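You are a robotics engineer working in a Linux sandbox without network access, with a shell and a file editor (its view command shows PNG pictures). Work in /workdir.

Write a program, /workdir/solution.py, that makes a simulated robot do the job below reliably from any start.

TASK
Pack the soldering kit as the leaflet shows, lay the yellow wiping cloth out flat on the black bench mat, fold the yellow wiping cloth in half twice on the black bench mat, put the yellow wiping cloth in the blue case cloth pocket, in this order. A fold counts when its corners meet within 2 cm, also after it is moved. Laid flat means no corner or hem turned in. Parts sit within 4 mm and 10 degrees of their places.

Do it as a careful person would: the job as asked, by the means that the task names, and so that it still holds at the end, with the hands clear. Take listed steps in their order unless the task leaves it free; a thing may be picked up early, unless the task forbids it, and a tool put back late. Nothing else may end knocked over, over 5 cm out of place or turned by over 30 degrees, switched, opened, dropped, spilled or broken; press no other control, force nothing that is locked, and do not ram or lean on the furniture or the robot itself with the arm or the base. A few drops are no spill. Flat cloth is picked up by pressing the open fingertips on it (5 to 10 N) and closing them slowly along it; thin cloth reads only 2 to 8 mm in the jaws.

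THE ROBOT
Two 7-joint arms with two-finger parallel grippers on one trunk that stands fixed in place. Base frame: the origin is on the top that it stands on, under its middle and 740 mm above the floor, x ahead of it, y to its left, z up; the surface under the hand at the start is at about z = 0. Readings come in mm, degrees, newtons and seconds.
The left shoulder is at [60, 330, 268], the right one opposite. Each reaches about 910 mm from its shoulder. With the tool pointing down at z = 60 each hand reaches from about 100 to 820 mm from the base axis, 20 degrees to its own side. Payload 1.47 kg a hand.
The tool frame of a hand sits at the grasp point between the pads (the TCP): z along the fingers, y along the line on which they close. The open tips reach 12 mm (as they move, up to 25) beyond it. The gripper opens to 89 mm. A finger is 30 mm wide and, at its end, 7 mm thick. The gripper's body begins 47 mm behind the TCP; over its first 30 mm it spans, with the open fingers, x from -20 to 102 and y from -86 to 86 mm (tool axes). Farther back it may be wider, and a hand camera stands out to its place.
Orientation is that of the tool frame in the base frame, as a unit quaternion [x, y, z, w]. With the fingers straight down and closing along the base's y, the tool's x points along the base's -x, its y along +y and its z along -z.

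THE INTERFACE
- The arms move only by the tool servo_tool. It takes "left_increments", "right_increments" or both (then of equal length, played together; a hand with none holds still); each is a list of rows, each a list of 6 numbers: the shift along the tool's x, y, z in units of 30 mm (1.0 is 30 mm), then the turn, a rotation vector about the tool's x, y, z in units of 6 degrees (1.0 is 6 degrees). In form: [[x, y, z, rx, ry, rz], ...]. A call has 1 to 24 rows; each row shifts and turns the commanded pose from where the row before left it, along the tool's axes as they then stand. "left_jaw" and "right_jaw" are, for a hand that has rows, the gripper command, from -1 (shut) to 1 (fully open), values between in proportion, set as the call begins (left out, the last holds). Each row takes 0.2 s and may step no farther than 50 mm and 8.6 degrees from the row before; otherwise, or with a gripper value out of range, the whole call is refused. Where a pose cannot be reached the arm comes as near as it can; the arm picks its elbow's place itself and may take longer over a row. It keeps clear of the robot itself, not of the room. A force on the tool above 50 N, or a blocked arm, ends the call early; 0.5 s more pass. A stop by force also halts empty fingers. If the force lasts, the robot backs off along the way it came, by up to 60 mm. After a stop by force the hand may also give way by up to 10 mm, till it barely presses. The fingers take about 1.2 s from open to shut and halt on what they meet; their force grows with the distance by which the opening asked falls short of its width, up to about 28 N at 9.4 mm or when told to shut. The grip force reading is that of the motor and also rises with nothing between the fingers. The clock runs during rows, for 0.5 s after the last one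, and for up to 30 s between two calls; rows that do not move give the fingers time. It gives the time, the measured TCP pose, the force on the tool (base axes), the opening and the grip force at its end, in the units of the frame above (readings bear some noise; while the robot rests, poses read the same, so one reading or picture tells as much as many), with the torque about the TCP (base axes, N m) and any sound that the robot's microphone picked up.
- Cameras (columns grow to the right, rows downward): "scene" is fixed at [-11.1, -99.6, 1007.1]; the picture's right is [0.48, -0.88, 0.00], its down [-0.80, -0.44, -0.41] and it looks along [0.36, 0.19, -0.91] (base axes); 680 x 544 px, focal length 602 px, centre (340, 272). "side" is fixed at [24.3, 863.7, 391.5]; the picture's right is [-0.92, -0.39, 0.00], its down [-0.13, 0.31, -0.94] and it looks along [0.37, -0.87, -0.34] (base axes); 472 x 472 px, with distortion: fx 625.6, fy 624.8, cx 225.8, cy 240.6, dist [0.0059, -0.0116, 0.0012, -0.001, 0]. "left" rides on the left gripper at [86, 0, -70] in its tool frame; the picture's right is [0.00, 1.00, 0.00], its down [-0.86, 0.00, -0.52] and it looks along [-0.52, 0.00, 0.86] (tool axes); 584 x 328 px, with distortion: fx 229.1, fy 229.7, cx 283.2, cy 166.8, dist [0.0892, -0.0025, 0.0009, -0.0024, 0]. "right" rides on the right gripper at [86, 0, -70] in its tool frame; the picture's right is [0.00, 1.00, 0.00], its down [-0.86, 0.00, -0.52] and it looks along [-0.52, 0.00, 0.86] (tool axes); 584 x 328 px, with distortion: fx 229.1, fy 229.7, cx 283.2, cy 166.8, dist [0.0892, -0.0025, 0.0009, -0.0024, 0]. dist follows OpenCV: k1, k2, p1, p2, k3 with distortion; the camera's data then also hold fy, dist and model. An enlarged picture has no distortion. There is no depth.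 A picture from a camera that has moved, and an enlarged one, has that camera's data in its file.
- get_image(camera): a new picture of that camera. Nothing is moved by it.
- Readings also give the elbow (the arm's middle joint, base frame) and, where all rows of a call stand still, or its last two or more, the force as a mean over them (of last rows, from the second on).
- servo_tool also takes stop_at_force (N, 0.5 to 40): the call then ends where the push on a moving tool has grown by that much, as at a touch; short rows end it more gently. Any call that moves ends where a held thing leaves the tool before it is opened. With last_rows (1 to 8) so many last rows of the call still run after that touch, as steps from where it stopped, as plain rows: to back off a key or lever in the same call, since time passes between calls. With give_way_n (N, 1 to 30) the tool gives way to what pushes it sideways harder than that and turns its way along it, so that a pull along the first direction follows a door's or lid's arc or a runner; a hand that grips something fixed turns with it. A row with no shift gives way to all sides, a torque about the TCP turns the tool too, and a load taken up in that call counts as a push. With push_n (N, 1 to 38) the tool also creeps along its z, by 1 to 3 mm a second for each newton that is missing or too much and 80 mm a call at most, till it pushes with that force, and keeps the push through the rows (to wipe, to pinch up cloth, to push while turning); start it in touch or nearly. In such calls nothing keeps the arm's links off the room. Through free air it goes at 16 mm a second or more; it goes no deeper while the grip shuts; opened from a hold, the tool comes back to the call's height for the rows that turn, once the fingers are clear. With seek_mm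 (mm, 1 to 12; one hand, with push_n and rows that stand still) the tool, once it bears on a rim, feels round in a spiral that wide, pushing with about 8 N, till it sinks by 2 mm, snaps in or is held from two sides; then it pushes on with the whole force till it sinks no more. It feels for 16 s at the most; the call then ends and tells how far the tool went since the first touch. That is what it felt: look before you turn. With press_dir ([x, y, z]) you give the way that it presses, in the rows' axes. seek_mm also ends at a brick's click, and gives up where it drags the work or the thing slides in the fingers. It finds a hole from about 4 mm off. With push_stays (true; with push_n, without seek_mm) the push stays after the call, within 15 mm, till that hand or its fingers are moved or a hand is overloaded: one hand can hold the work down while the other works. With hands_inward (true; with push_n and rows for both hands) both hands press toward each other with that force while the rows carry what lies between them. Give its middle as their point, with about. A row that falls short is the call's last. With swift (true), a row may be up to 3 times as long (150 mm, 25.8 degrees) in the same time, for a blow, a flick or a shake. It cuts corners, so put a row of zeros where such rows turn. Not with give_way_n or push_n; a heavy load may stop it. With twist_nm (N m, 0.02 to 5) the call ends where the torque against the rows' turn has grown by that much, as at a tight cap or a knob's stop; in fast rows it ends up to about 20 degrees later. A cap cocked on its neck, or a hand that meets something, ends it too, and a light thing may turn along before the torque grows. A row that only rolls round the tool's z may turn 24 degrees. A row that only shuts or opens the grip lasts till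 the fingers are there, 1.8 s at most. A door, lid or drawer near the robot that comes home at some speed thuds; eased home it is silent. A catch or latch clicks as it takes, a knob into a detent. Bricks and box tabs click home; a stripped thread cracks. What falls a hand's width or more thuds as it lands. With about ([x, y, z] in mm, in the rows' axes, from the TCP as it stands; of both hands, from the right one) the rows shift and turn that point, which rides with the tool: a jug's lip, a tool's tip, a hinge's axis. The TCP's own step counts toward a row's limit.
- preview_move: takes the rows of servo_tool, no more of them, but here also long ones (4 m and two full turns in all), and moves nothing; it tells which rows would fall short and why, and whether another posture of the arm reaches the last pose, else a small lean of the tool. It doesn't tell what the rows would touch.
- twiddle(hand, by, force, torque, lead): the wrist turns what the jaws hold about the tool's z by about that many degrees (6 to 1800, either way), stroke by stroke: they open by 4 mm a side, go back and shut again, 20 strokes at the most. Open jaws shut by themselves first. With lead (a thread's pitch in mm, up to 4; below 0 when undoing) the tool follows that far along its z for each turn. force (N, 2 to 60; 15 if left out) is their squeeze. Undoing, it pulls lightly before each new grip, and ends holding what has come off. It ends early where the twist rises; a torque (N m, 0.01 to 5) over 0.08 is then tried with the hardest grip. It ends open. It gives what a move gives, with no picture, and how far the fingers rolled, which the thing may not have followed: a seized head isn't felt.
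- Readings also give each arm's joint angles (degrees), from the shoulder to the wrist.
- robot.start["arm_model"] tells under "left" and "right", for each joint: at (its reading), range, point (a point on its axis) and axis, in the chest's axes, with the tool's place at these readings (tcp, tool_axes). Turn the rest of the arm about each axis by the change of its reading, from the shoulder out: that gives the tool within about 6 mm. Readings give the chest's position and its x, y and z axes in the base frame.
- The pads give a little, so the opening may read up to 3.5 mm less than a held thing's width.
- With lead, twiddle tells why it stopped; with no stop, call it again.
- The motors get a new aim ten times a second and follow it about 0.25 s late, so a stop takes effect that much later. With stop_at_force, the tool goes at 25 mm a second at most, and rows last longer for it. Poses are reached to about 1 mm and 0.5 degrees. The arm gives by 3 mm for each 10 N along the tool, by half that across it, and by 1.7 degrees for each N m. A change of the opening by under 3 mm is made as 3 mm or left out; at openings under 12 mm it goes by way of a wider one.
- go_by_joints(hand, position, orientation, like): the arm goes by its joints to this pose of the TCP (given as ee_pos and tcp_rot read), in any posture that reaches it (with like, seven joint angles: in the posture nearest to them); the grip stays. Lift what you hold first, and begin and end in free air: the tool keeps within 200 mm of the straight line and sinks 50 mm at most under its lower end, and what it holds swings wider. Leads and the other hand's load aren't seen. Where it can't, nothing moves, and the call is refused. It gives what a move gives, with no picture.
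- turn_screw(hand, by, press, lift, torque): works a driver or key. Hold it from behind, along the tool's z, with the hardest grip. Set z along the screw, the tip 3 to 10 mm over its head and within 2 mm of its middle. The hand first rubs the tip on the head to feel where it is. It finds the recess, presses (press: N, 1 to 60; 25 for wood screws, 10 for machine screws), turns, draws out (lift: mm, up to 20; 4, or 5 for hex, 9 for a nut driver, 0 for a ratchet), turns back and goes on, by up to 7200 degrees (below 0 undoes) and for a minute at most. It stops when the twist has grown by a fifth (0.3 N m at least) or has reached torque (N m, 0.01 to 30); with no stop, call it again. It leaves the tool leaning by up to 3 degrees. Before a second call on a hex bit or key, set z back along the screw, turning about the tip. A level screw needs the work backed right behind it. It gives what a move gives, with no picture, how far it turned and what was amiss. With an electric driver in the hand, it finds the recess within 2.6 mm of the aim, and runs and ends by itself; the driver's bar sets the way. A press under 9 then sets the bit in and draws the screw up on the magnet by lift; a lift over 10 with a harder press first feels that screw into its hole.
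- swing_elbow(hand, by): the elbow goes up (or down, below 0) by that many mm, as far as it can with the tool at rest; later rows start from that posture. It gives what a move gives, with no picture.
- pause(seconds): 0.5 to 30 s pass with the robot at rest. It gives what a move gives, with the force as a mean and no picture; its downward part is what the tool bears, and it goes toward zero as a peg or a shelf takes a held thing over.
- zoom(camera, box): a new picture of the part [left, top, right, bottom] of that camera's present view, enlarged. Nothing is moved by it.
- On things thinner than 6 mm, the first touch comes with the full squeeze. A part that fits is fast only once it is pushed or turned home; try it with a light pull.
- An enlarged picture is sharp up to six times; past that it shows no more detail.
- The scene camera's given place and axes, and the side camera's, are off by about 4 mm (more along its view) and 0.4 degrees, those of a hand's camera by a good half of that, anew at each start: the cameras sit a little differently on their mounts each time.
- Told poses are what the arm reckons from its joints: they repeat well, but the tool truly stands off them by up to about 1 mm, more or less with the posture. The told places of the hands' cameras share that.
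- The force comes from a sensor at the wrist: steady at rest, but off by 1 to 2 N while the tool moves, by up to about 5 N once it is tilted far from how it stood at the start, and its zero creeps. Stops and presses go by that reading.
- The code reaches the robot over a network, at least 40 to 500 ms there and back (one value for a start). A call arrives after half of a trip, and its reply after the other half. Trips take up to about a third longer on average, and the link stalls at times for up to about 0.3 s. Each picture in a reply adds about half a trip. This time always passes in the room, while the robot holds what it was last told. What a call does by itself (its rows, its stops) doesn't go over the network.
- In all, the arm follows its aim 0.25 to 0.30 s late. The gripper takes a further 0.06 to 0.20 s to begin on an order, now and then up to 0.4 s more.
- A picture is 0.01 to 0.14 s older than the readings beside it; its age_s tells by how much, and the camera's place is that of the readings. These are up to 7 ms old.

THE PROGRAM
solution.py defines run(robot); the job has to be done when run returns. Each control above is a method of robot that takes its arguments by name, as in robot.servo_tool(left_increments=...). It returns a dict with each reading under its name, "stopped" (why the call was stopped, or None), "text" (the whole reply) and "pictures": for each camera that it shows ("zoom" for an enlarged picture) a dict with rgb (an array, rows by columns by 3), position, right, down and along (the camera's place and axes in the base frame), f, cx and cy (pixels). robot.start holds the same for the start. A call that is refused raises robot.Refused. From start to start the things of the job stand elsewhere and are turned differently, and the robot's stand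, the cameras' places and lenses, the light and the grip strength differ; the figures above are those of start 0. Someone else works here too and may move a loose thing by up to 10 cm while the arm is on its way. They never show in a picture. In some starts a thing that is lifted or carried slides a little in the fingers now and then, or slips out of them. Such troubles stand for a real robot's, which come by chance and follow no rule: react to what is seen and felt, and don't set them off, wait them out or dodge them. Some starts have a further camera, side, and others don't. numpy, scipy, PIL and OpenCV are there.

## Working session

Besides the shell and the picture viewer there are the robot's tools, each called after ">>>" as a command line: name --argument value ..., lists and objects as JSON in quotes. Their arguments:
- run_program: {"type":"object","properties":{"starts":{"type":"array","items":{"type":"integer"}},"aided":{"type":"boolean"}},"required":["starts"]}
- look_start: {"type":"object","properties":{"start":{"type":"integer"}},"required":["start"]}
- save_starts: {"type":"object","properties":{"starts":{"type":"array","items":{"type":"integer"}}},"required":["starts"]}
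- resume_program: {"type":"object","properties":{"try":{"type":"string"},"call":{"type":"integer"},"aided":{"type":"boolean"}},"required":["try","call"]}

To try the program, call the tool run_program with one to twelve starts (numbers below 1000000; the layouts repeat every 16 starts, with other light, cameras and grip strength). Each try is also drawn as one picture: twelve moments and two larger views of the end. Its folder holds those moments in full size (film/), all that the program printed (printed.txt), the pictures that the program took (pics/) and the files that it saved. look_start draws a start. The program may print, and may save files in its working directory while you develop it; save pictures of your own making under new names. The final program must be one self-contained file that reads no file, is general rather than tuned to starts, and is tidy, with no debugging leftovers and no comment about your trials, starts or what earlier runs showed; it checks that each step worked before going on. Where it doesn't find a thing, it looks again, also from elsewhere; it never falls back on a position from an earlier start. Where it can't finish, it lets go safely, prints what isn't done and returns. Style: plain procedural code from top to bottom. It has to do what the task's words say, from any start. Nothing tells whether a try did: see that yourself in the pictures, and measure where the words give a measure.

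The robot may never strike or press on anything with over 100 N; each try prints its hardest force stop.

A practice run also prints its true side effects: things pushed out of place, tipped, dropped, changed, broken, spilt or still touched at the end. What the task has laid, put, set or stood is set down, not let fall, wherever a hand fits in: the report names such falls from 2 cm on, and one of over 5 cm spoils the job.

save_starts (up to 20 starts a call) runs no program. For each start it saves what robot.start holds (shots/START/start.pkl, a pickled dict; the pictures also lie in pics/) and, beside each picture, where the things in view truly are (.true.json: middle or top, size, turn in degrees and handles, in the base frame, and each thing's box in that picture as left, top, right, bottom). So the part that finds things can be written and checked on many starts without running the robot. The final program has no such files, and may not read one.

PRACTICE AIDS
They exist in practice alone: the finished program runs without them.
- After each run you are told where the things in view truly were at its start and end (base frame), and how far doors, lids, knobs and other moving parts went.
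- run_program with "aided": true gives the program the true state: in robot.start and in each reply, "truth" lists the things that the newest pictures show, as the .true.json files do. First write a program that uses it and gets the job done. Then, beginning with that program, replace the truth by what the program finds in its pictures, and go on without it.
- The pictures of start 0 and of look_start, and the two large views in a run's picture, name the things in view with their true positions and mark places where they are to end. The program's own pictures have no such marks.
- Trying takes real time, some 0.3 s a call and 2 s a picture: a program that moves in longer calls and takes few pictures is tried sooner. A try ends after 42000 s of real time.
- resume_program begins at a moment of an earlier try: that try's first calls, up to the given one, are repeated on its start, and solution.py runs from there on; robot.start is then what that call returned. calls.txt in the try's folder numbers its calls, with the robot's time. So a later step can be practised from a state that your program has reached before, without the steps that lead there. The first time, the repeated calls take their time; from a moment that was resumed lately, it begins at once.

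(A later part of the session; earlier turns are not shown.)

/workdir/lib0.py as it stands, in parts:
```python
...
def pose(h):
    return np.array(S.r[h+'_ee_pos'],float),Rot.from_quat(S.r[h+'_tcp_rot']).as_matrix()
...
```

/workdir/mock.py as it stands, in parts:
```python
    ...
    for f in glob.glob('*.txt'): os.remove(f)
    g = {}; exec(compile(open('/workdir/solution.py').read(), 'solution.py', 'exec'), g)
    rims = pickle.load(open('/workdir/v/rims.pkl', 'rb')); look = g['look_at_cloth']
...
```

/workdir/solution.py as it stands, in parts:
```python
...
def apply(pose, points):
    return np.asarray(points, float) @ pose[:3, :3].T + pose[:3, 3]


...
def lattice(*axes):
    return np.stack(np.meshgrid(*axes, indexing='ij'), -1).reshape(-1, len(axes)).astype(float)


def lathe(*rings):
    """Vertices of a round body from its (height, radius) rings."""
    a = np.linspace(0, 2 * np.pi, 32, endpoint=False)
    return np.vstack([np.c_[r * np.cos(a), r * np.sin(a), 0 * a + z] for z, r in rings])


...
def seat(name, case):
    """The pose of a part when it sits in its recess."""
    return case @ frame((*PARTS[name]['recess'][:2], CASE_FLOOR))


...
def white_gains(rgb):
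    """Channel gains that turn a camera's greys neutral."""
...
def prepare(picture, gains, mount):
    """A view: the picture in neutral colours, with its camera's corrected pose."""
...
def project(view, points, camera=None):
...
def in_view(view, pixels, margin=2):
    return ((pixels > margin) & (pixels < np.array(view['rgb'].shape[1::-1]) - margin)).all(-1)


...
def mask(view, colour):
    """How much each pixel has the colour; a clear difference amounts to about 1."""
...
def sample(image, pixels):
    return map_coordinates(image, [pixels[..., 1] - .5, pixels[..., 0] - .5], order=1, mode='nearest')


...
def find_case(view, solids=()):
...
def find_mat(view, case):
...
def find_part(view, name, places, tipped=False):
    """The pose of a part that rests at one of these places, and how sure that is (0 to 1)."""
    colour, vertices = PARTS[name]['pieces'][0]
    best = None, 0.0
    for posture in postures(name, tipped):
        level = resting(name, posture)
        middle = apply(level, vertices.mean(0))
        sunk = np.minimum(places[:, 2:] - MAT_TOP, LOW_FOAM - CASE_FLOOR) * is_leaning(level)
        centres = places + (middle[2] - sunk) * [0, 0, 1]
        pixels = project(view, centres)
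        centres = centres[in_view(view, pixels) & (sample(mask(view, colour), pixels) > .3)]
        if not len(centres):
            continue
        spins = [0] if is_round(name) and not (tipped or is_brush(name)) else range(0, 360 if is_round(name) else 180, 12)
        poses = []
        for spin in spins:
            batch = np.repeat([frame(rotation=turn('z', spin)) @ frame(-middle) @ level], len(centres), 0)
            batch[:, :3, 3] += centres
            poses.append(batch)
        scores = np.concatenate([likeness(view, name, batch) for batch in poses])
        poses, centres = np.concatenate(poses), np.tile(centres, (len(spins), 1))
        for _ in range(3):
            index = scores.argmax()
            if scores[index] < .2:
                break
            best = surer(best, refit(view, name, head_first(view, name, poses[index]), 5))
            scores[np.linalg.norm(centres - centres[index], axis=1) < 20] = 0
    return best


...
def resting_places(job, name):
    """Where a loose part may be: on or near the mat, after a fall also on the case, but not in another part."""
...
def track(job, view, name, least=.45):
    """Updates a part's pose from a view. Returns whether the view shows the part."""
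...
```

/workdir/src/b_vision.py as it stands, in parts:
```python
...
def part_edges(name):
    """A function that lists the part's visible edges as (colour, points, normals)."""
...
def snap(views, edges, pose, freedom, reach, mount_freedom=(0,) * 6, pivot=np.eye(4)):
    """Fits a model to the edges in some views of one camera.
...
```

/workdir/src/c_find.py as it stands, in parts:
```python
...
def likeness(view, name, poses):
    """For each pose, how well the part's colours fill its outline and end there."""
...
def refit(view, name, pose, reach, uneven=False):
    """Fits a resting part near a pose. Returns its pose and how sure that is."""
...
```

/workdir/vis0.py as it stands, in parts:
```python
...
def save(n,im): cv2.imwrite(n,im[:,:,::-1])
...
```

```bash
cd /workdir; cat src/f_pack.py
```

```text
# ---------------------------------------------------------------- taking a part from one place to another

HOVER = 60
GRIP_MARGIN = 14
RELEASE_MARGIN = 7


def grips(name, lying, tips):
    """The ways to hold a part down to a height on it: the tool's pose in the part's frame, the width and a cost."""
    x, y, _ = PARTS[name]['size']
    if lying:
        choices = [(0, tilt, y, abs(tilt - 67) / 5) for tilt in (67, 75)]
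    elif is_round(name):
        choices = [(0, tilt, x, abs(tilt) / 4) for tilt in (0, 12, 28)]
    else:
        choices = [(90, tilt, x, abs(tilt) / 10) for tilt in (0, 20, -20)] + [(0, tilt, y, 5) for tilt in (0, 25)]
    return [(grip_at(name, yaw, tilt, width, tips - 2 * bool(tilt and not lying)), width, cost)
            for yaw, tilt, width, cost in choices]


def grip_at(name, yaw, tilt, width, tips):
    tip, sine, cosine = tip_reach(width), math.sin(math.radians(abs(tilt))), math.cos(math.radians(tilt))
    back = (tip - 9) * sine
    if tilt > 45:
        back = max(back, tip * sine + FINGER_HALF * cosine - (PARTS[name]['size'][0] / 2 - 2))
    height = tips + tip * cosine + FINGER_HALF * sine
    return pose_of((*(turn('z', yaw) @ [back * np.sign(tilt), 0, height]), yaw, tilt, 0))


def top_grips(name):
    """The ways to hold a lying part from straight above, across it or by its ends."""
    _, y, z = PARTS[name]['size']
    heights = (45, 17) if is_brush(name) else (z / 2,)
    return [(frame((0, 0, height), turn('x', spin + skew)) @ grip_at(name, 0, 90, width, -FINGER_HALF), width,
             abs(skew) / 2 + (heights[0] - height) / 10) for height in heights
            for spin, width in ((0, y), (180, y), (90, z), (270, z)) for skew in (0, 15, -15) if width < 80]


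def alike(name, pose):
    """The poses in which an upright part looks the same."""
    spins = [0] if is_lying(pose) else range(0, 360, 15 if is_round(name) else 180)
    return [pose @ frame(rotation=turn('z', spin)) for spin in spins]


def with_part(name, grip, width):
    """The hand's boxes and one around the part that it holds."""
    points = apply(np.linalg.inv(grip), hull_of(name))
    return np.concatenate([hand_boxes(width), [[points.min(0), points.max(0)]]])


def arm_cost(hand, goal):
    """How awkward a stance is for the arm."""
    yaw, radius = SIDE[hand] * goal[3], np.linalg.norm(wrist_way(hand, goal))
    if not -25 < yaw < 250:
        return math.inf
    return max(0, 10 - yaw) / 15 + max(0, yaw - 110) / 60 + max(0, radius - 640) / 12 + max(0, 190 - radius) / 25


def roomy(poses, grip, width, points):
    """Those of a part's poses that leave room for the hand, each with a cost for how little."""
    boxes = hand_boxes(min(width, FULL_OPENING))
    rooms = [min(gap(frame((0, 0, lift)) @ pose @ grip, boxes, points) for lift in (8, 35)) for pose in poses]
    return [(pose, 12 * max(0, 1 - room / 12) ** 2) for pose, room in zip(poses, rooms) if room > 1.5]


def plan_transfer(job, name, targets, choices, rim, limit):
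    """Chooses a hand, a grip and routes that take a part to one of the targets, over a rim of some height."""
    part = levelled(job['parts'][name])
    points = obstacles(job, but=name)
    options = []
    for grip, width, grip_cost in choices:
        starts = roomy(alike(name, part), grip, width + GRIP_MARGIN, points)
        ends = roomy(targets, grip, width + RELEASE_MARGIN, points[points[:, 2] > rim])
        for hand, (start, start_cost), (target, end_cost) in itertools.product(HANDS, starts, ends):
            pick, place = stance_of(start @ grip, hand), stance_of(target @ grip, hand)
            cost = (grip_cost + start_cost + end_cost + arm_cost(hand, pick) + arm_cost(hand, place)
                    + abs(pick[3] - place[3]) / 150 + (stance(job, hand)[2] > 350)
                    + 4 * sum(np.abs(pick - failed).max() < 20 for failed in job['failed picks']))
            if place[4] > 45:
                cost += 4 * (1 + pose_of(place)[1, 2] * SIDE[hand])
            options.append(dict(cost=cost, hand=hand, grip=grip, width=width, pick=pick, place=place, target=target,
                                rise=rim - apply(target, hull_of(name))[:, 2].min() + 14))
    options = sorted((plan for plan in options if plan['cost'] < limit), key=lambda plan: plan['cost'])
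    for hand in dict.fromkeys(plan['hand'] for plan in options):
        park(job, [other(hand)])
        plan = first_workable(job, name, [plan for plan in options if plan['hand'] == hand])
        if plan:
            log(name, hand, round(plan['cost'], 1), plan['pick'], plan['place'], [round(way[2]) for way in plan['carry']])
            return plan
    log('NO WAY', name, len(options))
    return None


def first_workable(job, name, options):
    """The first of one hand's options that its arm can carry out, with its routes."""
    approaches, beyond = {}, set()
    vias = apply(job['case'], [(x, -CASE_HALF[1] - 45, 0) for x in (-140, 60)])[:, :2]
    for plan in options:
        hand, pick, place = plan['hand'], plan['pick'], plan['place']
        start, end = [tuple(np.round(each)) for each in (pick, place)]
        if end in beyond or len(beyond) + len(approaches) > 12:
            continue
        if start not in approaches:
            boxes = hand_boxes(min(plan['width'] + GRIP_MARGIN, FULL_OPENING))
            ways = routes(hand, stance(job, hand), pick + HOVER * UP, boxes, obstacles(job))
            approaches[start] = first_in_reach(job, hand, ways, after=[pick])
        if approaches[start]:
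            boxes = with_part(name, plan['grip'], plan['width'])
            ways = routes(hand, pick, place + plan['rise'] * UP, boxes, obstacles(job, but=name), vias)
            carry = first_in_reach(job, hand, ways, [*approaches[start], pick], [place])
            if carry:
                return {**plan, 'approach': approaches[start], 'carry': carry}
            beyond.add(end)
    return None


def close_view(job, hand, name, pose):
    size = np.array(PARTS[name]['size'])
    return take(job, hand, block_around(pose, size[:2] / 2 + 14, size[2]))


def holds(job, plan):
    return -8 < opening(job, plan['hand']) - plan['width'] < 3


def pick_up(job, name, plan):
    """Goes to the part, looks at it once more and grips it. Returns whether it is held."""
    hand, width = plan['hand'], plan['width']
    spread = min(width + GRIP_MARGIN, FULL_OPENING)
    set_jaws(job, [hand], spread)
    if not go_along(job, hand, plan['approach']):
        return False
    view = take(job, hand)
    if not track(job, view, name):
        survey_parts(job, loose(job))
        return False
    for each in loose(job):
        if each != name:
            track(job, view, each, least=.65)
    part = min(alike(name, levelled(job['parts'][name])),
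               key=lambda pose: np.abs(pose @ plan['grip'] - pose_of(plan['pick']))[:3, :3].sum())
    pick = stance_of(part @ plan['grip'], hand)
    room = gap(pose_of(pick + 8 * UP), hand_boxes(spread), obstacles(job, but=name))
    if np.abs(pick - plan['pick']).max() > 15 or room < .5 or not go_along(job, hand, [pick + (HOVER - 5) * UP]):
        return False
    stopped = move(job, {hand: pick}, stop_at_force=6)
    if stopped and stance(job, hand)[2] < pick[2] + 7:
        pick[2] = stance(job, hand)[2] + 1.5
        stopped = move(job, {hand: pick})
    there, sure = refit(close_view(job, hand, name, part), name, part, 5)
    log('  before grip', bool(stopped), sure, (there - part)[:3, 3])
    if not stopped and arrived(job, {hand: pick}) and sure > .2 and np.linalg.norm((there - part)[:3, 3]) < 4:
        set_jaws(job, [hand], width - 11)
        if holds(job, plan):
            part[:2, 3] = (tool(job, hand) @ np.linalg.inv(plan['grip']))[:2, 3]
            fitted, sure = refit(close_view(job, hand, name, part), name, part, 2.5)
            log('  gripped', sure, np.linalg.inv(part)[:3] @ fitted[:, 3], opening(job, hand))
            plan['rest'] = fitted if sure > .3 else part
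            plan['grip'] = np.linalg.inv(plan['rest']) @ tool(job, hand)
            return True
        set_jaws(job, [hand], spread)
    move(job, {hand: pick + HOVER * UP})
    return False


def fetch(job, name, plan):
    """Picks a part up and carries it over its target. Returns whether it is held there."""
    hand = plan['hand']
    if not pick_up(job, name, plan):
        log('  not picked', job['reading']['stopped'], opening(job, hand))
        job['failed picks'].append(plan['pick'])
        return False
    lifted = stance(job, hand)
    lifted[2] = plan['carry'][0][2]
    if go_along(job, hand, [lifted, *plan['carry'][1:]], 150) and holds(job, plan):
        return True
    give_up(job, name, plan)
    return False


def let_go(job, hands):
    """Lowers whatever these hands still hold till it rests, and opens them."""
    for hand in hands:
        if opening(job, hand) > 1.2 and job['reading'][hand + '_grasp_force'] > 8:
            here = stance(job, hand)
            move(job, {hand: here + (25 - here[2]) * UP}, stop_at_force=4)
            set_jaws(job, [hand], opening(job, hand) + GRIP_MARGIN)
            lift_off(job, [hand])


def give_up(job, name, plan):
    """Sets a part back where it was taken from or else down where it is, and looks where one that has fallen lies."""
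    hand = plan['hand']
    log('LOST', name, opening(job, hand), stance(job, hand))
    job['failed picks'].append(plan['pick'])
    if holds(job, plan):
        above = stance_of(plan['rest'] @ plan['grip'], hand) + 25 * UP
        boxes = with_part(name, plan['grip'], plan['width'])
        way = first_in_reach(job, hand, routes(hand, stance(job, hand), above, boxes, obstacles(job, but=name)))
        if way and go_along(job, hand, way, 150):
            return set_down(job, name, plan, plan['rest'])
    let_go(job, [hand])
    job['dropped'].add(name)
    survey_parts(job, loose(job))


def creep(job, hand, goal, force):
    """Goes slowly to a stance, till the hand meets something."""
    here = stance(job, hand)
    count = math.ceil(np.linalg.norm((goal - here)[:3]) / 2 + .01)
    return follow(job, {hand: np.linspace(here, goal, count + 1)[1:]}, stop_at_force=force)


def set_down(job, name, plan, pose):
    hand = plan['hand']
    creep(job, hand, stance_of(pose @ plan['grip'], hand) - 6 * UP, 4)
    let_part_go(job, name, plan, pose)


def let_part_go(job, name, plan, pose):
    """Opens the fingers a little and draws them off a part that rests in this pose."""
    hand = plan['hand']
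    set_jaws(job, [hand], plan['width'] + RELEASE_MARGIN)
    job['parts'][name] = pose
    here = stance(job, hand)
    if here[4] > 45:
        away = np.r_[-45 * tool(job, hand)[:3, 2], 0, 0, 0]
    else:
        away = (apply(pose, hull_of(name))[:, 2].max() + 15 - here[2] + tip_reach(plan['width'])) * UP
    move(job, {hand: here + away}, 100)


def free_poses(job, name, rotations):
    """The poses of a part on the mat, in these rotations, that keep it farthest from other things."""
    spots = apply(job['mat'], lattice(range(-60, 61, 15), range(-90, 121, 15), [MAT_TOP]))
    poses = np.array([frame(spot) @ resting(name, rotation) for spot in spots for rotation in rotations])
    axes = poses[:, None, :2, 3] + np.linspace(0, PARTS[name]['size'][2], 5)[:, None] * poses[:, None, :2, 2]
    rooms = KDTree(obstacles(job, but=name)[:, :2]).query(axes)[0].min(1)
    return [poses[best] for best in np.argsort(-rooms)[:24] if rooms[best] > rooms.max() - 10]


def shift(job, name):
    """Moves a part to a free place on the mat. Returns whether there is a way.

    One that has tipped over is stood up there, or else laid down so that the hand has room for that.
    """
    lying, ways = is_lying(job['parts'][name]), []
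    if not is_brush(name):
        tips = max(PARTS[name]['size'][2] / 2 - 20, 1) if lying else PARTS[name]['tips']
        ways.append((grips(name, lying, tips), [turn('z', each) for each in range(0, 360, 15)]))
    if lying:
        ways.append((top_grips(name), [turn('ZY', (each, 90)) for each in (120, 150, 180)]))
    for choices, rotations in ways:
        targets = [levelled(pose) for pose in free_poses(job, name, rotations)]
        plan = plan_transfer(job, name, targets, choices, MAT_TOP, math.inf)
        if plan:
            if fetch(job, name, plan):
                set_down(job, name, plan, plan['target'])
            return True
    return False


# ---------------------------------------------------------------- packing the kit

# For each try at a recess: which of the grips that the picture allows to go by, and the offsets to feel at.
PROBES = ((0, [(0, 0), (1.6, 0), (-1.6, 0)]), (1, [(0, 0), (0, 1.5), (0, -1.5)]), (0, [(0, 0), (3.2, 0), (-3.2, 0)]),
          (0, [(2.2, 1.9), (-2.2, 1.9), (-2.2, -1.9), (2.2, -1.9), (0, 3.1), (0, -3.1)]))


def measure_in_hand(job, name, plan):
    """The tool's pose in the held part's frame if the part has stayed put, and if it has slid; the likelier first."""
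    hand, grip = plan['hand'], plan['grip']
    expected = tool(job, hand) @ np.linalg.inv(grip)
    view = close_view(job, hand, name, expected)
    across = unit(grip[:3, 1] * [1, 1, 0])
    pads = frame(apply(grip, (0, 0, 8)), np.column_stack([np.cross(across, [0, 0, 1]), across, [0, 0, 1]]))
    sideways, highest = (np.arange(-6, 6.1), 7) if is_brush(name) else ([-.5, 0, .5], 2)
    slides = lattice(sideways, [-.6, 0, .6], np.arange(-11, highest + .1), [0], np.arange(-8, 8.1), [0])
    poses = expected @ pads @ nudge(slides) @ np.linalg.inv(pads)
    matches, sizes = outline_match(view, name, expected, poses), np.abs(slides) @ [1.5, 0, .5, 0, 1, 0]
    merits = matches - .03 * np.sqrt(sizes + 1)
    stayed, slid = np.where(sizes < 1.6, merits, -1).argmax(), merits.argmax()
    log('  in hand', matches[stayed], slides[stayed][[0, 2, 4]], matches[slid], slides[slid][[0, 2, 4]])
    order = [slid, stayed] if matches[slid] > matches[stayed] + .075 else [stayed, slid]
    return np.linalg.inv(poses[order]) @ tool(job, hand)


def lower_in(job, hand, goal, depth, offsets):
    """Feels for the recess at these offsets from a stance that lies depth below its rim, and goes in."""
    for offset in offsets:
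        aim = goal + np.r_[turn('z', goal[3])[:2, :2] @ offset, 0, 0, 0, 0]
        if move(job, {hand: aim + (depth + 5) * UP}, 60) or not arrived(job, {hand: aim + (depth + 5) * UP}):
            return False
        if not creep(job, hand, aim + max(depth - 6, 0) * UP, 3):
            move(job, {hand: aim}, stop_at_force=7)
            log('  lowered', offset, bool(job['reading']['stopped']), stance(job, hand) - aim)
            if stance(job, hand)[2] < aim[2] + depth / 4:
                return True
        log('  rim', offset, stance(job, hand) - aim - depth * UP, job['reading'][hand + '_force'], job['reading'][hand + '_ft_torque'])
        move(job, {hand: np.r_[stance(job, hand)[:2], aim[2] + depth + 5, aim[3:]]}, 60)
    return False


def put_in(job, name, plan):
    """Lines the held part up with its recess, lowers it and lets go. Returns whether it went in."""
    hand = plan['hand']
    target = np.linalg.inv(plan['case']) @ plan['target']
    for choice, offsets in PROBES:
        grip = measure_in_hand(job, name, plan)[choice]
        job['parts'][name] = tool(job, hand) @ np.linalg.inv(grip)
        case = track_case(job, take(job, hand), hand)
        case = job['case'] if case is None else case
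        goal = stance_of(case @ target @ grip, hand)
        tips = apply(pose_of(goal), box_corners(hand_boxes(plan['width'] + RELEASE_MARGIN)[[0, 3]]))[..., 2].min()
        short = max(0, foam_top(name) + case[2, 3] + 3 - tips)
        above = np.r_[goal[:2], stance(job, hand)[2], goal[3:]]
        if hindrance(job, hand, [above, goal + short * UP]):
            job['reading'] = job['robot'].swing_elbow(hand=hand, by=-70)
            log('  swung', job['reading'][hand + '_elbow'])
        went_in = lower_in(job, hand, goal + short * UP, foam_top(name) - CASE_FLOOR - short, offsets)
        if not holds(job, plan):
            break
        if went_in:
            let_part_go(job, name, plan, seat(name, job['case']))
            return True
        move(job, {hand: above})
    return False


def sits(job, view, name):
    """Whether a view shows the part in its recess."""
    target = seat(name, job['case'])
    pose, _, support = snap([view], part_edges(name), target, (2, 2, 2, 2, 2, 0), 3.5)
    log('  seated', support, np.linalg.inv(target)[:3] @ pose @ [0, 0, 20, 1], likeness(view, name, pose[None])[0])
    return support > .2 and np.linalg.norm(apply(pose, (0, 0, 20)) - apply(target, (0, 0, 20))) < 8


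def is_packed(job, name, hand):
    """Looks at a part that was let go in its recess, if need be a second time from above."""
    if sits(job, take(job, hand), name):
        return True
    park(job)
    return sits(job, take(job, 'scene', block_around(job['parts'][name], (60, 60), 120)), name)


def neighbours(job, name):
    """The loose parts that are close enough to a part to be in the hand's way, the nearest first."""
    own = KDTree(apply(job['parts'][name], surface(name)))
    gaps = {each: own.query(apply(job['parts'][each], surface(each)))[0].min()
            for each in loose(job) if each != name and each in job['parts']}
    return [each for each in sorted(gaps, key=gaps.get) if gaps[each] < 80]


def pack_part(job, name):
    job['failed picks'], shifted = [], []
    for attempt in range(14):
        if name not in job['parts'] and survey_parts(job, [name]):
            continue
        lying, plan = is_lying(job['parts'][name]), None
        if lying == is_brush(name):
            targets, choices = alike(name, seat(name, job['case'])), grips(name, lying, PARTS[name]['tips'])
            plan = plan_transfer(job, name, targets, choices, foam_top(name), 15 + attempt)
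        if plan is None:
            movable = sorted((name, *neighbours(job, name)), key=shifted.count)
            shifted.append(next((each for each in movable if shift(job, each)), None))
            if shifted[-1] is None:
                survey_parts(job, loose(job))
            continue
        plan['case'] = job['case']
        if not fetch(job, name, plan):
            continue
        if not put_in(job, name, plan):
            give_up(job, name, plan)
            survey_parts(job, [name])
        elif is_packed(job, name, plan['hand']):
            job['packed'].append(name)
            return
        else:
            job['dropped'].add(name)
            del job['parts'][name]
    raise Unfinished(f'the {name} is not packed')


def pack_kit(job):
    survey_case(job)
    log('case', job['case'][:3, 3], heading(job['case']), [m[:3, 3] for m in job['mounts'].values()])
    survey_parts(job, list(PARTS))
    for name in PARTS:
        pack_part(job, name)
```

```bash
cd /workdir; cat src/b_vision.py; ls *.py | head -100; cat runs/064_start5491/pics/083_zoom.json; grep -n "def lay_flat" -A45 src/g_cloth.py
```

```text
# ---------------------------------------------------------------- pictures

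def white_gains(rgb):
    """Channel gains that turn a camera's greys neutral."""
    pixels = rgb.reshape(-1, 3)[::7].astype(float) + 1
    gains = np.ones(3)
    for share in (50, 40, 30):
        lit = pixels[(pixels.max(1) > 60) & (pixels.max(1) < 245)]
        tint = np.ptp(lit * gains, axis=1) / lit.max(1)
        grey = lit[tint <= np.percentile(tint, share)]
        gains = np.median(grey.mean(1, keepdims=True) / grey, 0)
    return gains


def prepare(picture, gains, mount):
    """A view: the picture in neutral colours, with its camera's corrected pose."""
    view = {key: picture[key] for key in ('f', 'cx', 'cy')}
    view['fy'] = picture.get('fy', picture['f'])
    view['dist'] = picture.get('dist', np.zeros(5))
    axes = np.column_stack([picture['right'], picture['down'], picture['along']])
    view['pose'] = frame(picture['position'], axes) @ mount
    view['rgb'] = cv2.GaussianBlur((picture['rgb'] * gains).astype(np.float32), (0, 0), 0.8)
    view['masks'] = {}
    return view


def project(view, points, camera=None):
    camera = view['pose'] if camera is None else camera
    local = (np.asarray(points, float) - camera[:3, 3]) @ camera[:3, :3]
    depth = np.maximum(local[..., 2], 1)
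    x, y = np.clip(local[..., 0] / depth, -3, 3), np.clip(local[..., 1] / depth, -3, 3)
    k1, k2, p1, p2, k3 = view['dist']
    r2 = x * x + y * y
    radial = 1 + r2 * (k1 + r2 * (k2 + r2 * k3))
    u = x * radial + 2 * p1 * x * y + p2 * (r2 + 2 * x * x)
    v = y * radial + p1 * (r2 + 2 * y * y) + 2 * p2 * x * y
    return np.stack([view['f'] * u + view['cx'], view['fy'] * v + view['cy']], -1)


def in_view(view, pixels, margin=2):
    return ((pixels > margin) & (pixels < np.array(view['rgb'].shape[1::-1]) - margin)).all(-1)


def pixels_per_mm(view, points):
    return view['f'] / np.maximum((points - view['pose'][:3, 3]) @ view['pose'][:3, 2], 20)


def ramp(value, middle, width):
    return np.clip((value - middle) / width + 0.5, 0, 1)


def mask(view, colour):
    """How much each pixel has the colour; a clear difference amounts to about 1."""
    if colour not in view['masks']:
        rgb = view['rgb']
        top, low = rgb.max(2), rgb.min(2)
        if colour in ('white', 'steel'):
            value = np.log(low + 10) / 1.3
        elif colour == 'black':
            value = -np.log(top + 10) / 1.3
        elif colour == 'mat':
            value = ramp(-top / (np.percentile(top, 6) + 5), -1.4, .4)
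        elif colour == 'not foam':
            red = rgb[..., 0] - 0.6 * np.maximum(rgb[..., 2] - rgb[..., 0], 0)
            value = -np.sqrt(np.maximum(red, 14)) / 3.5
        else:
            hue, tolerance = COLOURS[colour]
            off = np.abs((cv2.cvtColor(rgb, cv2.COLOR_RGB2HSV)[..., 0] - hue + 180) % 360 - 180)
            value = ramp(-off, -tolerance, 6) * ramp((top - low) / (top + 40), .26, .16)
        view['masks'][colour] = value.astype(np.float32)
    return view['masks'][colour]


def sample(image, pixels):
    return map_coordinates(image, [pixels[..., 1] - .5, pixels[..., 0] - .5], order=1, mode='nearest')


def bench_map(view, image, corner, shape, step, height):
    """The picture laid onto a level plane: rows run along x and columns along y."""
    points = lattice(np.arange(shape[0]) * step + corner[0], np.arange(shape[1]) * step + corner[1], [height])
    pixels = project(view, points)
    return (sample(image, pixels) * in_view(view, pixels)).reshape(shape).astype(np.float32)


def cover(view, solids):
    """The pixels that these convex solids hide."""
    hidden = np.zeros(view['rgb'].shape[:2], np.float32)
    for vertices in solids:
        cv2.fillConvexPoly(hidden, cv2.convexHull(project(view, vertices).astype(np.int32)), 1)
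    return hidden


# ---------------------------------------------------------------- fitting models to edges

def outline(view, pose, vertices):
    """Points along a convex solid's outline (own frame), with outward normals in the picture."""
    pixels = project(view, apply(pose, vertices)).astype(np.float32)
    ring = cv2.convexHull(pixels, returnPoints=False)[:, 0]
    ring = np.r_[ring, ring[0]]
    along = np.r_[0, np.cumsum(np.linalg.norm(np.diff(vertices[ring], axis=0), axis=1))]
    marks = np.arange(1, along[-1], 2.0)
    if not len(marks):
        return np.empty((0, 3)), np.empty((0, 2))
    points, ahead = (np.column_stack([np.interp(marks + lead, along, axis, period=along[-1])
                                      for axis in vertices[ring].T]) for lead in (-0.2, 0.2))
    here = project(view, apply(pose, points))
    normals = unit(project(view, apply(pose, ahead)) - here) @ [[0, -1], [1, 0]]
    return points, normals * np.sign(((here - pixels.mean(0)) * normals).sum(1, keepdims=True))


def part_edges(name):
    """A function that lists the part's visible edges as (colour, points, normals)."""
    def edges(view, pose):
        pieces = sorted(PARTS[name]['pieces'],
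                        key=lambda piece: np.linalg.norm(apply(pose, piece[1].mean(0)) - view['pose'][:3, 3]))
        found = []
        for index, (colour, vertices) in enumerate(pieces):
            points, normals = outline(view, pose, vertices)
            pixels = project(view, apply(pose, points))
            free = sample(cover(view, [apply(pose, near) for _, near in pieces[:index]]), pixels) < .5
            found.append((colour, points[free], normals[free]))
        return found
    return edges


def level_edges(colour, points, outward, solids=()):
    """The same for level edges; outward points away from the colour."""
    def edges(view, pose):
        here = project(view, apply(pose, points))
        normals = unit(project(view, apply(pose, points + np.cross(outward, [0, 0, 1]))) - here) @ [[0, -1], [1, 0]]
        normals *= np.sign(((project(view, apply(pose, points + outward)) - here) * normals).sum(1, keepdims=True))
        free = sample(cv2.dilate(cover(view, solids), np.ones((7, 7))), here) < .5
        return [(colour, points[free], normals[free])]
    return edges


def rectangle(x, y, half_x, half_y, z, count=10):
    """Points on a level rectangle's sides, and their outward directions."""
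    t = np.linspace(-.85, .85, count)
    sides = [(np.c_[0 * t + s, t], [s, 0, 0]) for s in (-1, 1)] + [(np.c_[t, 0 * t + s], [0, s, 0]) for s in (-1, 1)]
    points = np.vstack([np.c_[side * [half_x, half_y] + [x, y], 0 * t + z] for side, _ in sides])
    return points, np.repeat([way for _, way in sides], count, 0).astype(float)


def case_edges(solids=()):
    """The rims of the recesses and of the foam."""
    points, outward = [], []
    for name, part in PARTS.items():
        x, y, *half = part['recess']
        if is_round(name):
            spokes = lathe((0, 1))
            rim = spokes * half[0] + [x, y, foam_top(name)], spokes
        else:
            rim = rectangle(x, y, *half, foam_top(name))
        points.append(rim[0])
        outward.append(rim[1])
    inner_x, inner_y = np.array(CASE_HALF) - CASE_WALL
    step, pocket = HIGH_FOAM_X
    for near, far, z in ((-inner_x, step, LOW_FOAM), (step, pocket, HIGH_FOAM)):
        rim, ways = rectangle((near + far) / 2, 0, (far - near) / 2, inner_y, z, 14)
        keep = np.abs(rim[:, 0] - step) > 1
        points.append(rim[keep])
        outward.append(-ways[keep])
    return level_edges('not foam', np.vstack(points), np.vstack(outward), solids)


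def match_edges(view, pose, edges, reach):
    """Where the picture shows each model edge, within reach (mm) of where it is expected."""
    steps = np.linspace(-1, 1, 41)
    found, expected = [], 0
    for colour, points, normals in edges(view, pose):
        world = apply(pose, points)
        scale = pixels_per_mm(view, world)
        span = np.maximum(reach * scale, 2.5)
        here = project(view, world)
        lines = here[:, None] + normals[:, None] * (span[:, None] * steps)[..., None]
        seen = in_view(view, lines).all(1)
        way = normals[:, None]
        apart = way * np.maximum(2.5, .12 * span)[:, None, None]
        fall = sample(mask(view, colour), lines - apart) - sample(mask(view, colour), lines + apart)
        fall = np.abs(fall) if colour == 'steel' else fall
        apart = way * np.maximum(.7, .04 * span)[:, None, None]
        contrast = np.linalg.norm([sample(channel, lines - apart) - sample(channel, lines + apart)
                                   for channel in view['rgb'].transpose(2, 0, 1)], axis=0)
        merit = gaussian_filter1d(np.clip(fall, 0, .4) * contrast, 1, axis=1) * (1 - .3 * steps ** 2)
        best = merit.argmax(1)
        rows = np.arange(len(points))
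        good = seen & (fall[rows, best] > .15) & (best > 0) & (best < len(steps) - 1)
        found.append((points[good], lines[rows, best][good], (normals / scale[:, None])[good]))
        expected += seen.sum()
    return [np.concatenate(column) for column in zip(*found)], expected


def snap(views, edges, pose, freedom, reach, mount_freedom=(0,) * 6, pivot=np.eye(4)):
    """Fits a model to the edges in some views of one camera.

    freedom tells how far the pose may be off along and about the axes of a pivot on the model,
    mount_freedom the same for the camera. Returns the pose, the camera's correction and the share of
    the model's edges that the pictures bear out.
    """
    spread = np.r_[freedom, mount_freedom].astype(float)
    free = spread > 0

    def unpack(x):
        step = np.zeros(12)
        step[free] = x * spread[free]
        return pose @ pivot @ nudge(step[:6]) @ np.linalg.inv(pivot), nudge(step[6:])

    def misfit(x, matches):
        fitted, mount = unpack(x)
        return np.concatenate([((project(view, apply(fitted, points), view['pose'] @ mount) - pixels) * normals).sum(1)
                               for view, ((points, pixels, normals), _) in zip(views, matches)])

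    x = np.zeros(free.sum())
    for window in [reach] + [w for w in (10, 7, 5, 3.5, 2.5, 1.5) if w <= reach] + [1.5]:
        fitted, mount = unpack(x)
        matches = [match_edges({**view, 'pose': view['pose'] @ mount}, fitted, edges, window) for view in views]
        if sum(len(match[0][0]) for match in matches) < 12:
            return pose, np.eye(4), 0.0
        soft = window / 5

        def residuals(x):
            off = misfit(x, matches)
            return np.r_[np.sign(off) * np.sqrt(np.log1p((off / soft) ** 2)), x]
        x = least_squares(residuals, x, diff_step=None, max_nfev=25).x
    tolerance = max(0.7, 0.8 / float(pixels_per_mm(views[0], pose[:3, 3])))
    support = (np.abs(misfit(x, matches)) < tolerance).sum() / max(sum(match[1] for match in matches), 30)
    return (*unpack(x), float(support))

col.py
dev.py
dry.py
e0.py
e1.py
e10.py
e11.py
e12.py
e13.py
e14.py
e1c.py
e2.py
e3.py
e4.py
e5.py
e6.py
e7.py
e8.py
e9z.py
ed.py
exp.py
f1.py
f10.py
f11.py
f12.py
f13.py
f14.py
f15.py
f16.py
f17.py
f18.py
f19.py
f3.py
f4.py
f5.py
f6.py
f7.py
f8.py
f9.py
fitcase.py
h14.py
lib0.py
mock.py
mont.py
p1.py
p2.py
plan.py
qc.py
r063.py
rr.py
solution.py
sp.py
t1.py
t10.py
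t11.py
t2.py
t20.py
t21.py
t22.py
t23.py
t24.py
t25.py
t26.py
t27.py
t28.py
t3.py
t30.py
t31.py
t32.py
t33.py
t34.py
t35.py
t36.py
t4.py
t40.py
t41.py
t42.py
t43.py
t44.py
t45.py
t5.py
t50.py
t51.py
t52.py
t53.py
t54.py
t6.py
t60.py
t61.py
t62.py
t63.py
t7.py
t70.py
t71.py
t72.py
t73.py
t74.py
t8.py
t9.py
tr.py
{"position": [70.5, -28.3, 1027.5], "right": [0.4354, -0.9002, 0.0], "down": [-0.8557, -0.4139, -0.3106], "along": [0.2796, 0.1352, -0.9506], "f": 1026.6, "cx": 362.7, "cy": 200.6, "age_s": 0.126}385:def lay_flat(job):
386-    survey_mat(job)
387-    rim = look_at_cloth(job)
388-    for reach in (35, 33, 37):
389-        hang_and_lay(job, spread_far_hem(job, rim), reach)
390-        rim = look_at_cloth(job)
391-        if share_of(rim) > .85:
392-            rim = smooth_out(job, rim)
393-        if is_flat(rim):
394-            return
395-    raise Unfinished('the cloth does not lie flat')
396-
397-
398-def hang_and_double(job, rim, width):
399-    """Lifts the cloth by its midline till both halves hang, and lays it down from its hems on."""
400-    places = {'left': hem_at(rim, NEAR_LEFT, FAR_LEFT, CLOTH_DEPTH / 2)[0] - (0, 21),
401-              'right': hem_at(rim, NEAR_RIGHT, FAR_RIGHT, CLOTH_DEPTH / 2)[0] + (0, 25)}
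402-    across = places['left'] - places['right']
403-    at = functools.partial(pair_at, job, np.linalg.norm(across) / 2 - 1)
404-    hang, y, end = (CLOTH_DEPTH - width) / 2, -23, -1
405-    x = 140 - hang
406-    if (pinch_face(job, places, unit(across) @ [[0, -1], [1, 0]], width)
407-            and sweep(job, [(8, at(30, y, hang + 25)), (7, at(140, y, hang + 25)), (2, at(140, y, hang + 20))])
408-            and sweep(job, [(2, at(127, y, hang - 3)), (8, at(x + 18, end, 35)), (4, at(x - 22, end, 12))])):
409-        release(job, at(x - 37, end, 11, width + 3), width + 3)
410-    else:
411-        let_cloth_go(job, HANDS)
412-
413-
414-def length_of(rim, along):
415-    """How long the doubled cloth is, at some distance from its far side."""
416-    return np.linalg.norm(hem_at(rim, FAR_RIGHT, NEAR_RIGHT, along)[0] - hem_at(rim, FAR_LEFT, NEAR_LEFT, along)[0])
417-
418-
419-def turn_over(job, rim, pinch, first_rim):
420-    """Takes the doubled cloth by its left end, carries that in an arc onto the right end and irons it down.
421-
422-    What the cloth has lost in length since it was first seen lies gathered at that end already. A pinch that is
423-    too thin or too thick for two even layers is laid back.
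424-    """
425-    along, reach, thickest = pinch
426-    start, inward = middle_of(rim, FAR_LEFT, NEAR_LEFT, along)
427-    gathered = np.clip(length_of(first_rim, along) - length_of(rim, along), 0, 30)
428-    log('  length', gathered, reach)
429-    corners = corners_of(rim)
430-    way = unit(corners[NEAR_RIGHT] - corners[NEAR_LEFT])
```

View /workdir/runs/064_start5491/pics/083_zoom.png

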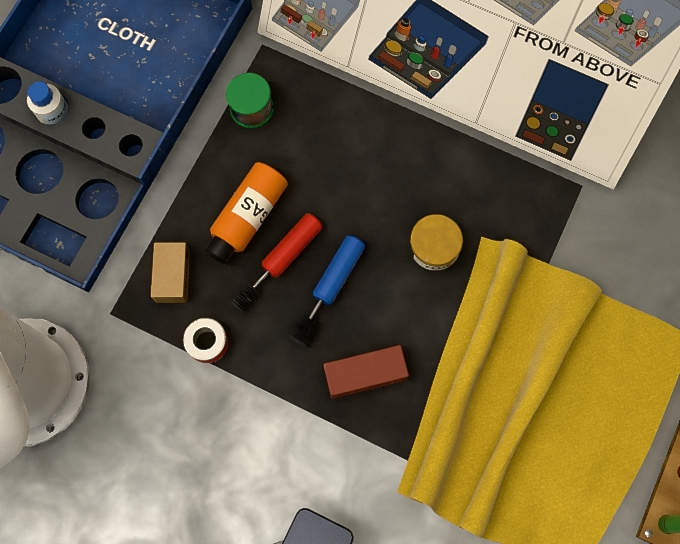

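```bash
cd /workdir; cat > t80.py <<'E'
import json, sys, time, numpy as np, cv2
from PIL import Image
import importlib.util
def load(p):
    s=importlib.util.spec_from_file_location('s',p); m=importlib.util.module_from_spec(s); s.loader.exec_module(m); return m
def view_of(S,run,name):
    pic=json.load(open(f'{run}/pics/{name}.json')); pic['rgb']=np.array(Image.open(f'{run}/pics/{name}.png').convert('RGB'))
    return S.prepare(pic,S.white_gains(pic['rgb']) if 'zoom' not in name else S.white_gains(np.array(Image.open(f'{run}/pics/000_scene.png').convert('RGB'))),np.eye(4))
if __name__=='__main__':
  for p in sys.argv[1:]:
    S=load(p)
    run='runs/064_start5491'
    places=S.lattice(np.arange(150,480,3.),np.arange(-200,330,3.),[2])
    for n in ('083_zoom','087_left'):
        v=view_of(S,run,n)
        for tipped in (False,True):
            t=time.time(); pose,sure=S.find_part(v,'gas can',places,tipped)
            print(p,n,tipped,round(sure,2),None if pose is None else (S.apply(pose,(0,0,53)).round(),pose[:3,2].round(2)),round(time.time()-t,1))
E
ls runs/064_start5491/pics | sed -n 1,6p; python3 - <<'E'
import re
s=open('/workdir/solution.py').read()
old="""        pixels = project(view, centres)
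        centres = centres[in_view(view, pixels) & (sample(mask(view, colour), pixels) > .3)]
"""
new="""        pixels = project(view, centres[:, None] + lathe((0, 0), (0, 12 * tipped))[::4])
        centres = centres[in_view(view, pixels[:, 0]) & (sample(mask(view, colour), pixels).max(1) > .3)]
"""
assert old in s
open('/tmp/s1.py','w').write(s.replace(old,new))
E
python3 t80.py solution.py /tmp/s1.py
```

```text
000_left.json
000_left.png
000_right.json
000_right.png
000_scene.json
000_scene.png
solution.py 083_zoom False 0.1 (array([280., 223.,  55.]), array([0., 0., 1.])) 0.4
solution.py 083_zoom True 0.66 (array([300., 218.,  22.]), array([-1.  ,  0.09,  0.  ])) 1.6
solution.py 087_left False 0.12 (array([284., 180.,  55.]), array([0., 0., 1.])) 0.2
solution.py 087_left True 0.21 (array([279., 225.,  22.]), array([ 0.1 , -0.99,  0.  ])) 1.7
/tmp/s1.py 083_zoom False 0.1 (array([280., 223.,  55.]), array([0., 0., 1.])) 0.4
/tmp/s1.py 083_zoom True 0.67 (array([300., 218.,  22.]), array([-1.  ,  0.09,  0.  ])) 3.5
/tmp/s1.py 087_left False 0.12 (array([284., 180.,  55.]), array([0., 0., 1.])) 0.3
/tmp/s1.py 087_left True 0.21 (array([279., 225.,  22.]), array([ 0.1 , -0.99,  0.  ])) 3.5
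```

```bash
cd /workdir; cat runs/064_start5491/printed.txt | cut -c1-200 | head; sed -n 55,135p runs/064_start5491/calls.txt | cut -c1-150; ls runs/064_start5491 runs/064_start5491/pics | grep -v json | tr '\n' ' '
```

```text
Not done: packing the kit, laying the cloth flat, the first fold, the second fold, putting the cloth in its pocket (the gas can is not packed).
55 150.5 s servo_tool
56 153.7 s servo_tool
57 154.1 s zoom
58 156.2 s servo_tool
59 156.6 s zoom
60 159.1 s servo_tool
61 161.1 s servo_tool
62 163.1 s servo_tool
63 166.0 s servo_tool
64 166.3 s zoom
65 167.1 s zoom
66 177.1 s servo_tool
67 179.2 s servo_tool
68 179.6 s get_image
69 184.6 s servo_tool
70 185.9 s servo_tool
71 189.6 s servo_tool
72 194.5 s servo_tool
73 196.7 s servo_tool
74 197.2 s get_image
75 199.6 s servo_tool
76 200.9 s servo_tool
77 205.5 s servo_tool
78 209.5 s servo_tool
79 211.8 s servo_tool
80 212.3 s get_image
81 219.1 s servo_tool
82 219.5 s get_image
83 221.4 s preview_move
84 222.0 s preview_move
85 223.7 s servo_tool
86 226.5 s servo_tool
87 228.5 s servo_tool
88 229.0 s get_image
89 234.7 s servo_tool
90 238.2 s servo_tool
91 238.7 s zoom
92 239.5 s zoom
93 249.4 s servo_tool
94 251.6 s servo_tool
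95 252.0 s get_image
96 256.5 s servo_tool
97 257.8 s servo_tool
98 261.5 s servo_tool
99 263.0 s go_by_joints
100 267.8 s servo_tool
101 269.9 s servo_tool
102 270.2 s get_image
103 272.3 s servo_tool
104 273.8 s servo_tool
105 278.3 s servo_tool
106 282.2 s servo_tool
107 284.3 s servo_tool
108 284.7 s get_image
109 291.3 s servo_tool
110 291.7 s get_image
111 293.4 s preview_move
112 294.0 s preview_move
113 295.2 s servo_tool
114 298.7 s servo_tool
115 300.6 s servo_tool
116 301.0 s get_image
117 305.5 s servo_tool
118 309.0 s servo_tool
119 309.5 s zoom
120 310.3 s zoom
121 319.1 s servo_tool
122 321.3 s servo_tool
123 321.7 s get_image
124 327.2 s servo_tool
125 328.5 s servo_tool
126 332.3 s servo_tool
127 337.0 s servo_tool
128 339.1 s servo_tool
129 339.4 s get_image
130 341.8 s servo_tool
131 343.1 s servo_tool
132 347.6 s servo_tool
133 351.8 s servo_tool
134 353.9 s servo_tool
135 354.4 s get_image
runs/064_start5491: calls.txt film film.png pics printed.txt solution.py  runs/064_start5491/pics: 000_left.png 000_right.png 000_scene.png 000_side.png 005_scene.png 010_zoom.png 013_zoom.png 015_zoom.png 021_zoom.png 025_zoom.png 031_zoom.png 032_zoom.png 040_left.png 044_zoom.png 047_zoom.png 052_zoom.png 053_left.png 061_left.png 070_left.png 074_zoom.png 076_zoom.png 082_zoom.png 083_zoom.png 087_left.png 094_right.png 102_left.png 104_left.png 111_left.png 115_zoom.png 116_zoom.png 120_left.png 128_right.png 135_left.png 137_left.png 144_left.png 147_zoom.png 148_zoom.png 152_left.png 159_right.png 165_left.png 168_left.png 174_left.png 178_zoom.png 179_zoom.png 182_left.png 190_right.png 198_left.png 200_left.png 206_left.png 210_zoom.png 211_zoom.png 214_left.png 221_right.png 227_left.png 230_left.png 236_left.png 239_zoom.png 240_zoom.png 244_left.png 251_right.png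 258_left.png 260_left.png 266_left.png 271_zoom.png 272_zoom.png 275_left.png 282_right.png 289_left.png 291_left.png 298_left.png 302_zoom.png 303_zoom.png 306_left.png 314_right.png 320_left.png 323_left.png 330_left.png 336_left.png 339_zoom.png 351_right.png 355_zoom.png 357_zoom.png 369_right.png 372_zoom.png 374_zoom.png 391_left.png 395_zoom.png 397_zoom.png 416_right.png 420_zoom.png 422_zoom.png 
```

```bash
cd /workdir; cat > t81.py <<'E'
import sys, time, numpy as np
from t80 import load, view_of
run='runs/064_start5491'
for p in sys.argv[1:]:
    S=load(p)
    v=view_of(S,run,'005_scene')
    job=dict(parts={},dropped=set(),packed=[])
    job['case']=S.find_case(v)[0]; job['mat']=S.find_mat(v,job['case'])[0]
    v=view_of(S,run,'032_zoom')
    for n in S.PARTS:
        S.track(job,v,n)
    print({n:(q[:2,3].round().tolist()) for n,q in job['parts'].items()})
    job['parts']['gel bottle']=S.seat('gel bottle',job['case']); job['packed']=['gel bottle']
    job['dropped'].add('gas can')
    old=job['parts']['gas can'].copy()
    for n in ('083_zoom','087_left','094_right','102_left','116_zoom','120_left','148_zoom'):
        job['parts']['gas can']=old.copy()
        v=view_of(S,run,n)
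        pl=S.resting_places(job,'gas can')
        a=S.find_part(v,'gas can',pl,True)
        ok=S.track(job,v,'gas can'); q=job['parts']['gas can']
        print(p,n,round(a[1],2),None if a[0] is None else S.apply(a[0],(0,0,53)).round(),ok,S.apply(q,(0,0,53)).round(),q[:3,2].round(2))
E
python3 t81.py solution.py & python3 t81.py /tmp/s1.py > /tmp/o1; wait; cat /tmp/o1
```

```text
{'gel bottle': [373.0, 197.0], 'gas can': [387.0, 131.0], 'red brush': [329.0, 151.0], 'blue brush': [329.0, 103.0], 'tape spool': [169.0, 192.0], 'solder reel': [414.0, 271.0], 'flux tin': [359.0, 28.0], 'olive box': [214.0, 257.0], 'abrasive block': [210.0, 36.0]}
solution.py 083_zoom 0.13 [327. 223.  55.] False [387. 131.  55.] [0. 0. 1.]
solution.py 087_left 0.22 [279. 225.  22.] False [387. 131.  55.] [0. 0. 1.]
solution.py 094_right 0.14 [ 287. -218.   52.] False [387. 131.  55.] [0. 0. 1.]
solution.py 102_left 0.21 [292. 224.  22.] False [387. 131.  55.] [0. 0. 1.]
solution.py 116_zoom 0.13 [288. 232.  22.] False [387. 131.  55.] [0. 0. 1.]
solution.py 120_left 0.25 [287. 226.  22.] False [387. 131.  55.] [0. 0. 1.]
solution.py 148_zoom 0.13 [289. 232.  22.] False [387. 131.  55.] [0. 0. 1.]
{'gel bottle': [373.0, 197.0], 'gas can': [387.0, 131.0], 'red brush': [329.0, 151.0], 'blue brush': [329.0, 103.0], 'tape spool': [169.0, 192.0], 'solder reel': [414.0, 271.0], 'flux tin': [359.0, 28.0], 'olive box': [214.0, 257.0], 'abrasive block': [210.0, 36.0]}
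/tmp/s1.py 083_zoom 0.67 [300. 218.  22.] True [300. 218.  22.] [-1.    0.09  0.  ]
/tmp/s1.py 087_left 0.22 [279. 225.  22.] False [387. 131.  55.] [0. 0. 1.]
/tmp/s1.py 094_right 0.14 [ 287. -218.   52.] False [387. 131.  55.] [0. 0. 1.]
/tmp/s1.py 102_left 0.64 [302. 212.  22.] True [302. 212.  22.] [-1.   0.1  0. ]
/tmp/s1.py 116_zoom 0.62 [300. 218.  22.] True [300. 218.  22.] [-1.    0.09  0.  ]
/tmp/s1.py 120_left 0.25 [287. 226.  22.] False [387. 131.  55.] [0. 0. 1.]
/tmp/s1.py 148_zoom 0.64 [300. 218.  22.] True [300. 218.  22.] [-1.    0.09  0.  ]
```

```bash
cd /workdir; cat > t82.py <<'E'
import sys, time, numpy as np
from t80 import load, view_of
run='runs/064_start5491'
S=load('/tmp/s1.py')
pl=S.lattice(np.arange(250,350,3.),np.arange(170,260,3.),[2])
known=S.find_part(view_of(S,run,'083_zoom'),'gas can',pl,True)[0]
for n in ('083_zoom','087_left','102_left','104_left','111_left','120_left','135_left','137_left','144_left'):
    v=view_of(S,run,n)
    pose,_,sup=S.snap([v],S.part_edges('gas can'),known,(0,10,10,10,0,0),5)
    q,sure=S.refit(v,'gas can',known,5)
    print(n,v['pose'][:3,3].round(),S.project(v,S.apply(known,(0,0,45))).round(),round(sure,2),'like',S.likeness(v,'gas can',q[None]).round(2),S.apply(q,(0,0,53)).round())
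E
python3 t82.py; python3 -c "
from PIL import Image
a=[Image.open(f'runs/064_start5491/pics/{n}.png') for n in ('087_left','102_left','111_left','144_left')]
m=Image.new('RGB',(1168,656))
for i,x in enumerate(a): m.paste(x,(584*(i%2),328*(i//2)))
m.save('v/m.png')"
```

```text
083_zoom [  70.  -28. 1028.] [248. 208.] 0.7 like [0.68] [300. 218.  22.]
087_left [254.  11. 302.] [248. 189.] 0.61 like [0.47] [301. 211.  22.]
102_left [205. 100. 300.] [378. 121.] 0.64 like [0.61] [302. 212.  22.]
104_left [348. 310. 300.] [ 335. -132.] 0.0 like [0.] [300. 218.  22.]
111_left [392.  40. 211.] [359. 217.] 0.41 like [0.36] [303. 210.  22.]
120_left [255.  11. 300.] [248. 189.] 0.54 like [0.46] [302. 211.  22.]
135_left [204. 101. 300.] [376. 123.] 0.7 like [0.63] [302. 212.  22.]
137_left [347. 310. 300.] [ 335. -131.] 0.0 like [0.] [300. 218.  22.]
144_left [317.  83. 211.] [433. 110.] 0.59 like [0.48] [302. 211.  22.]
```

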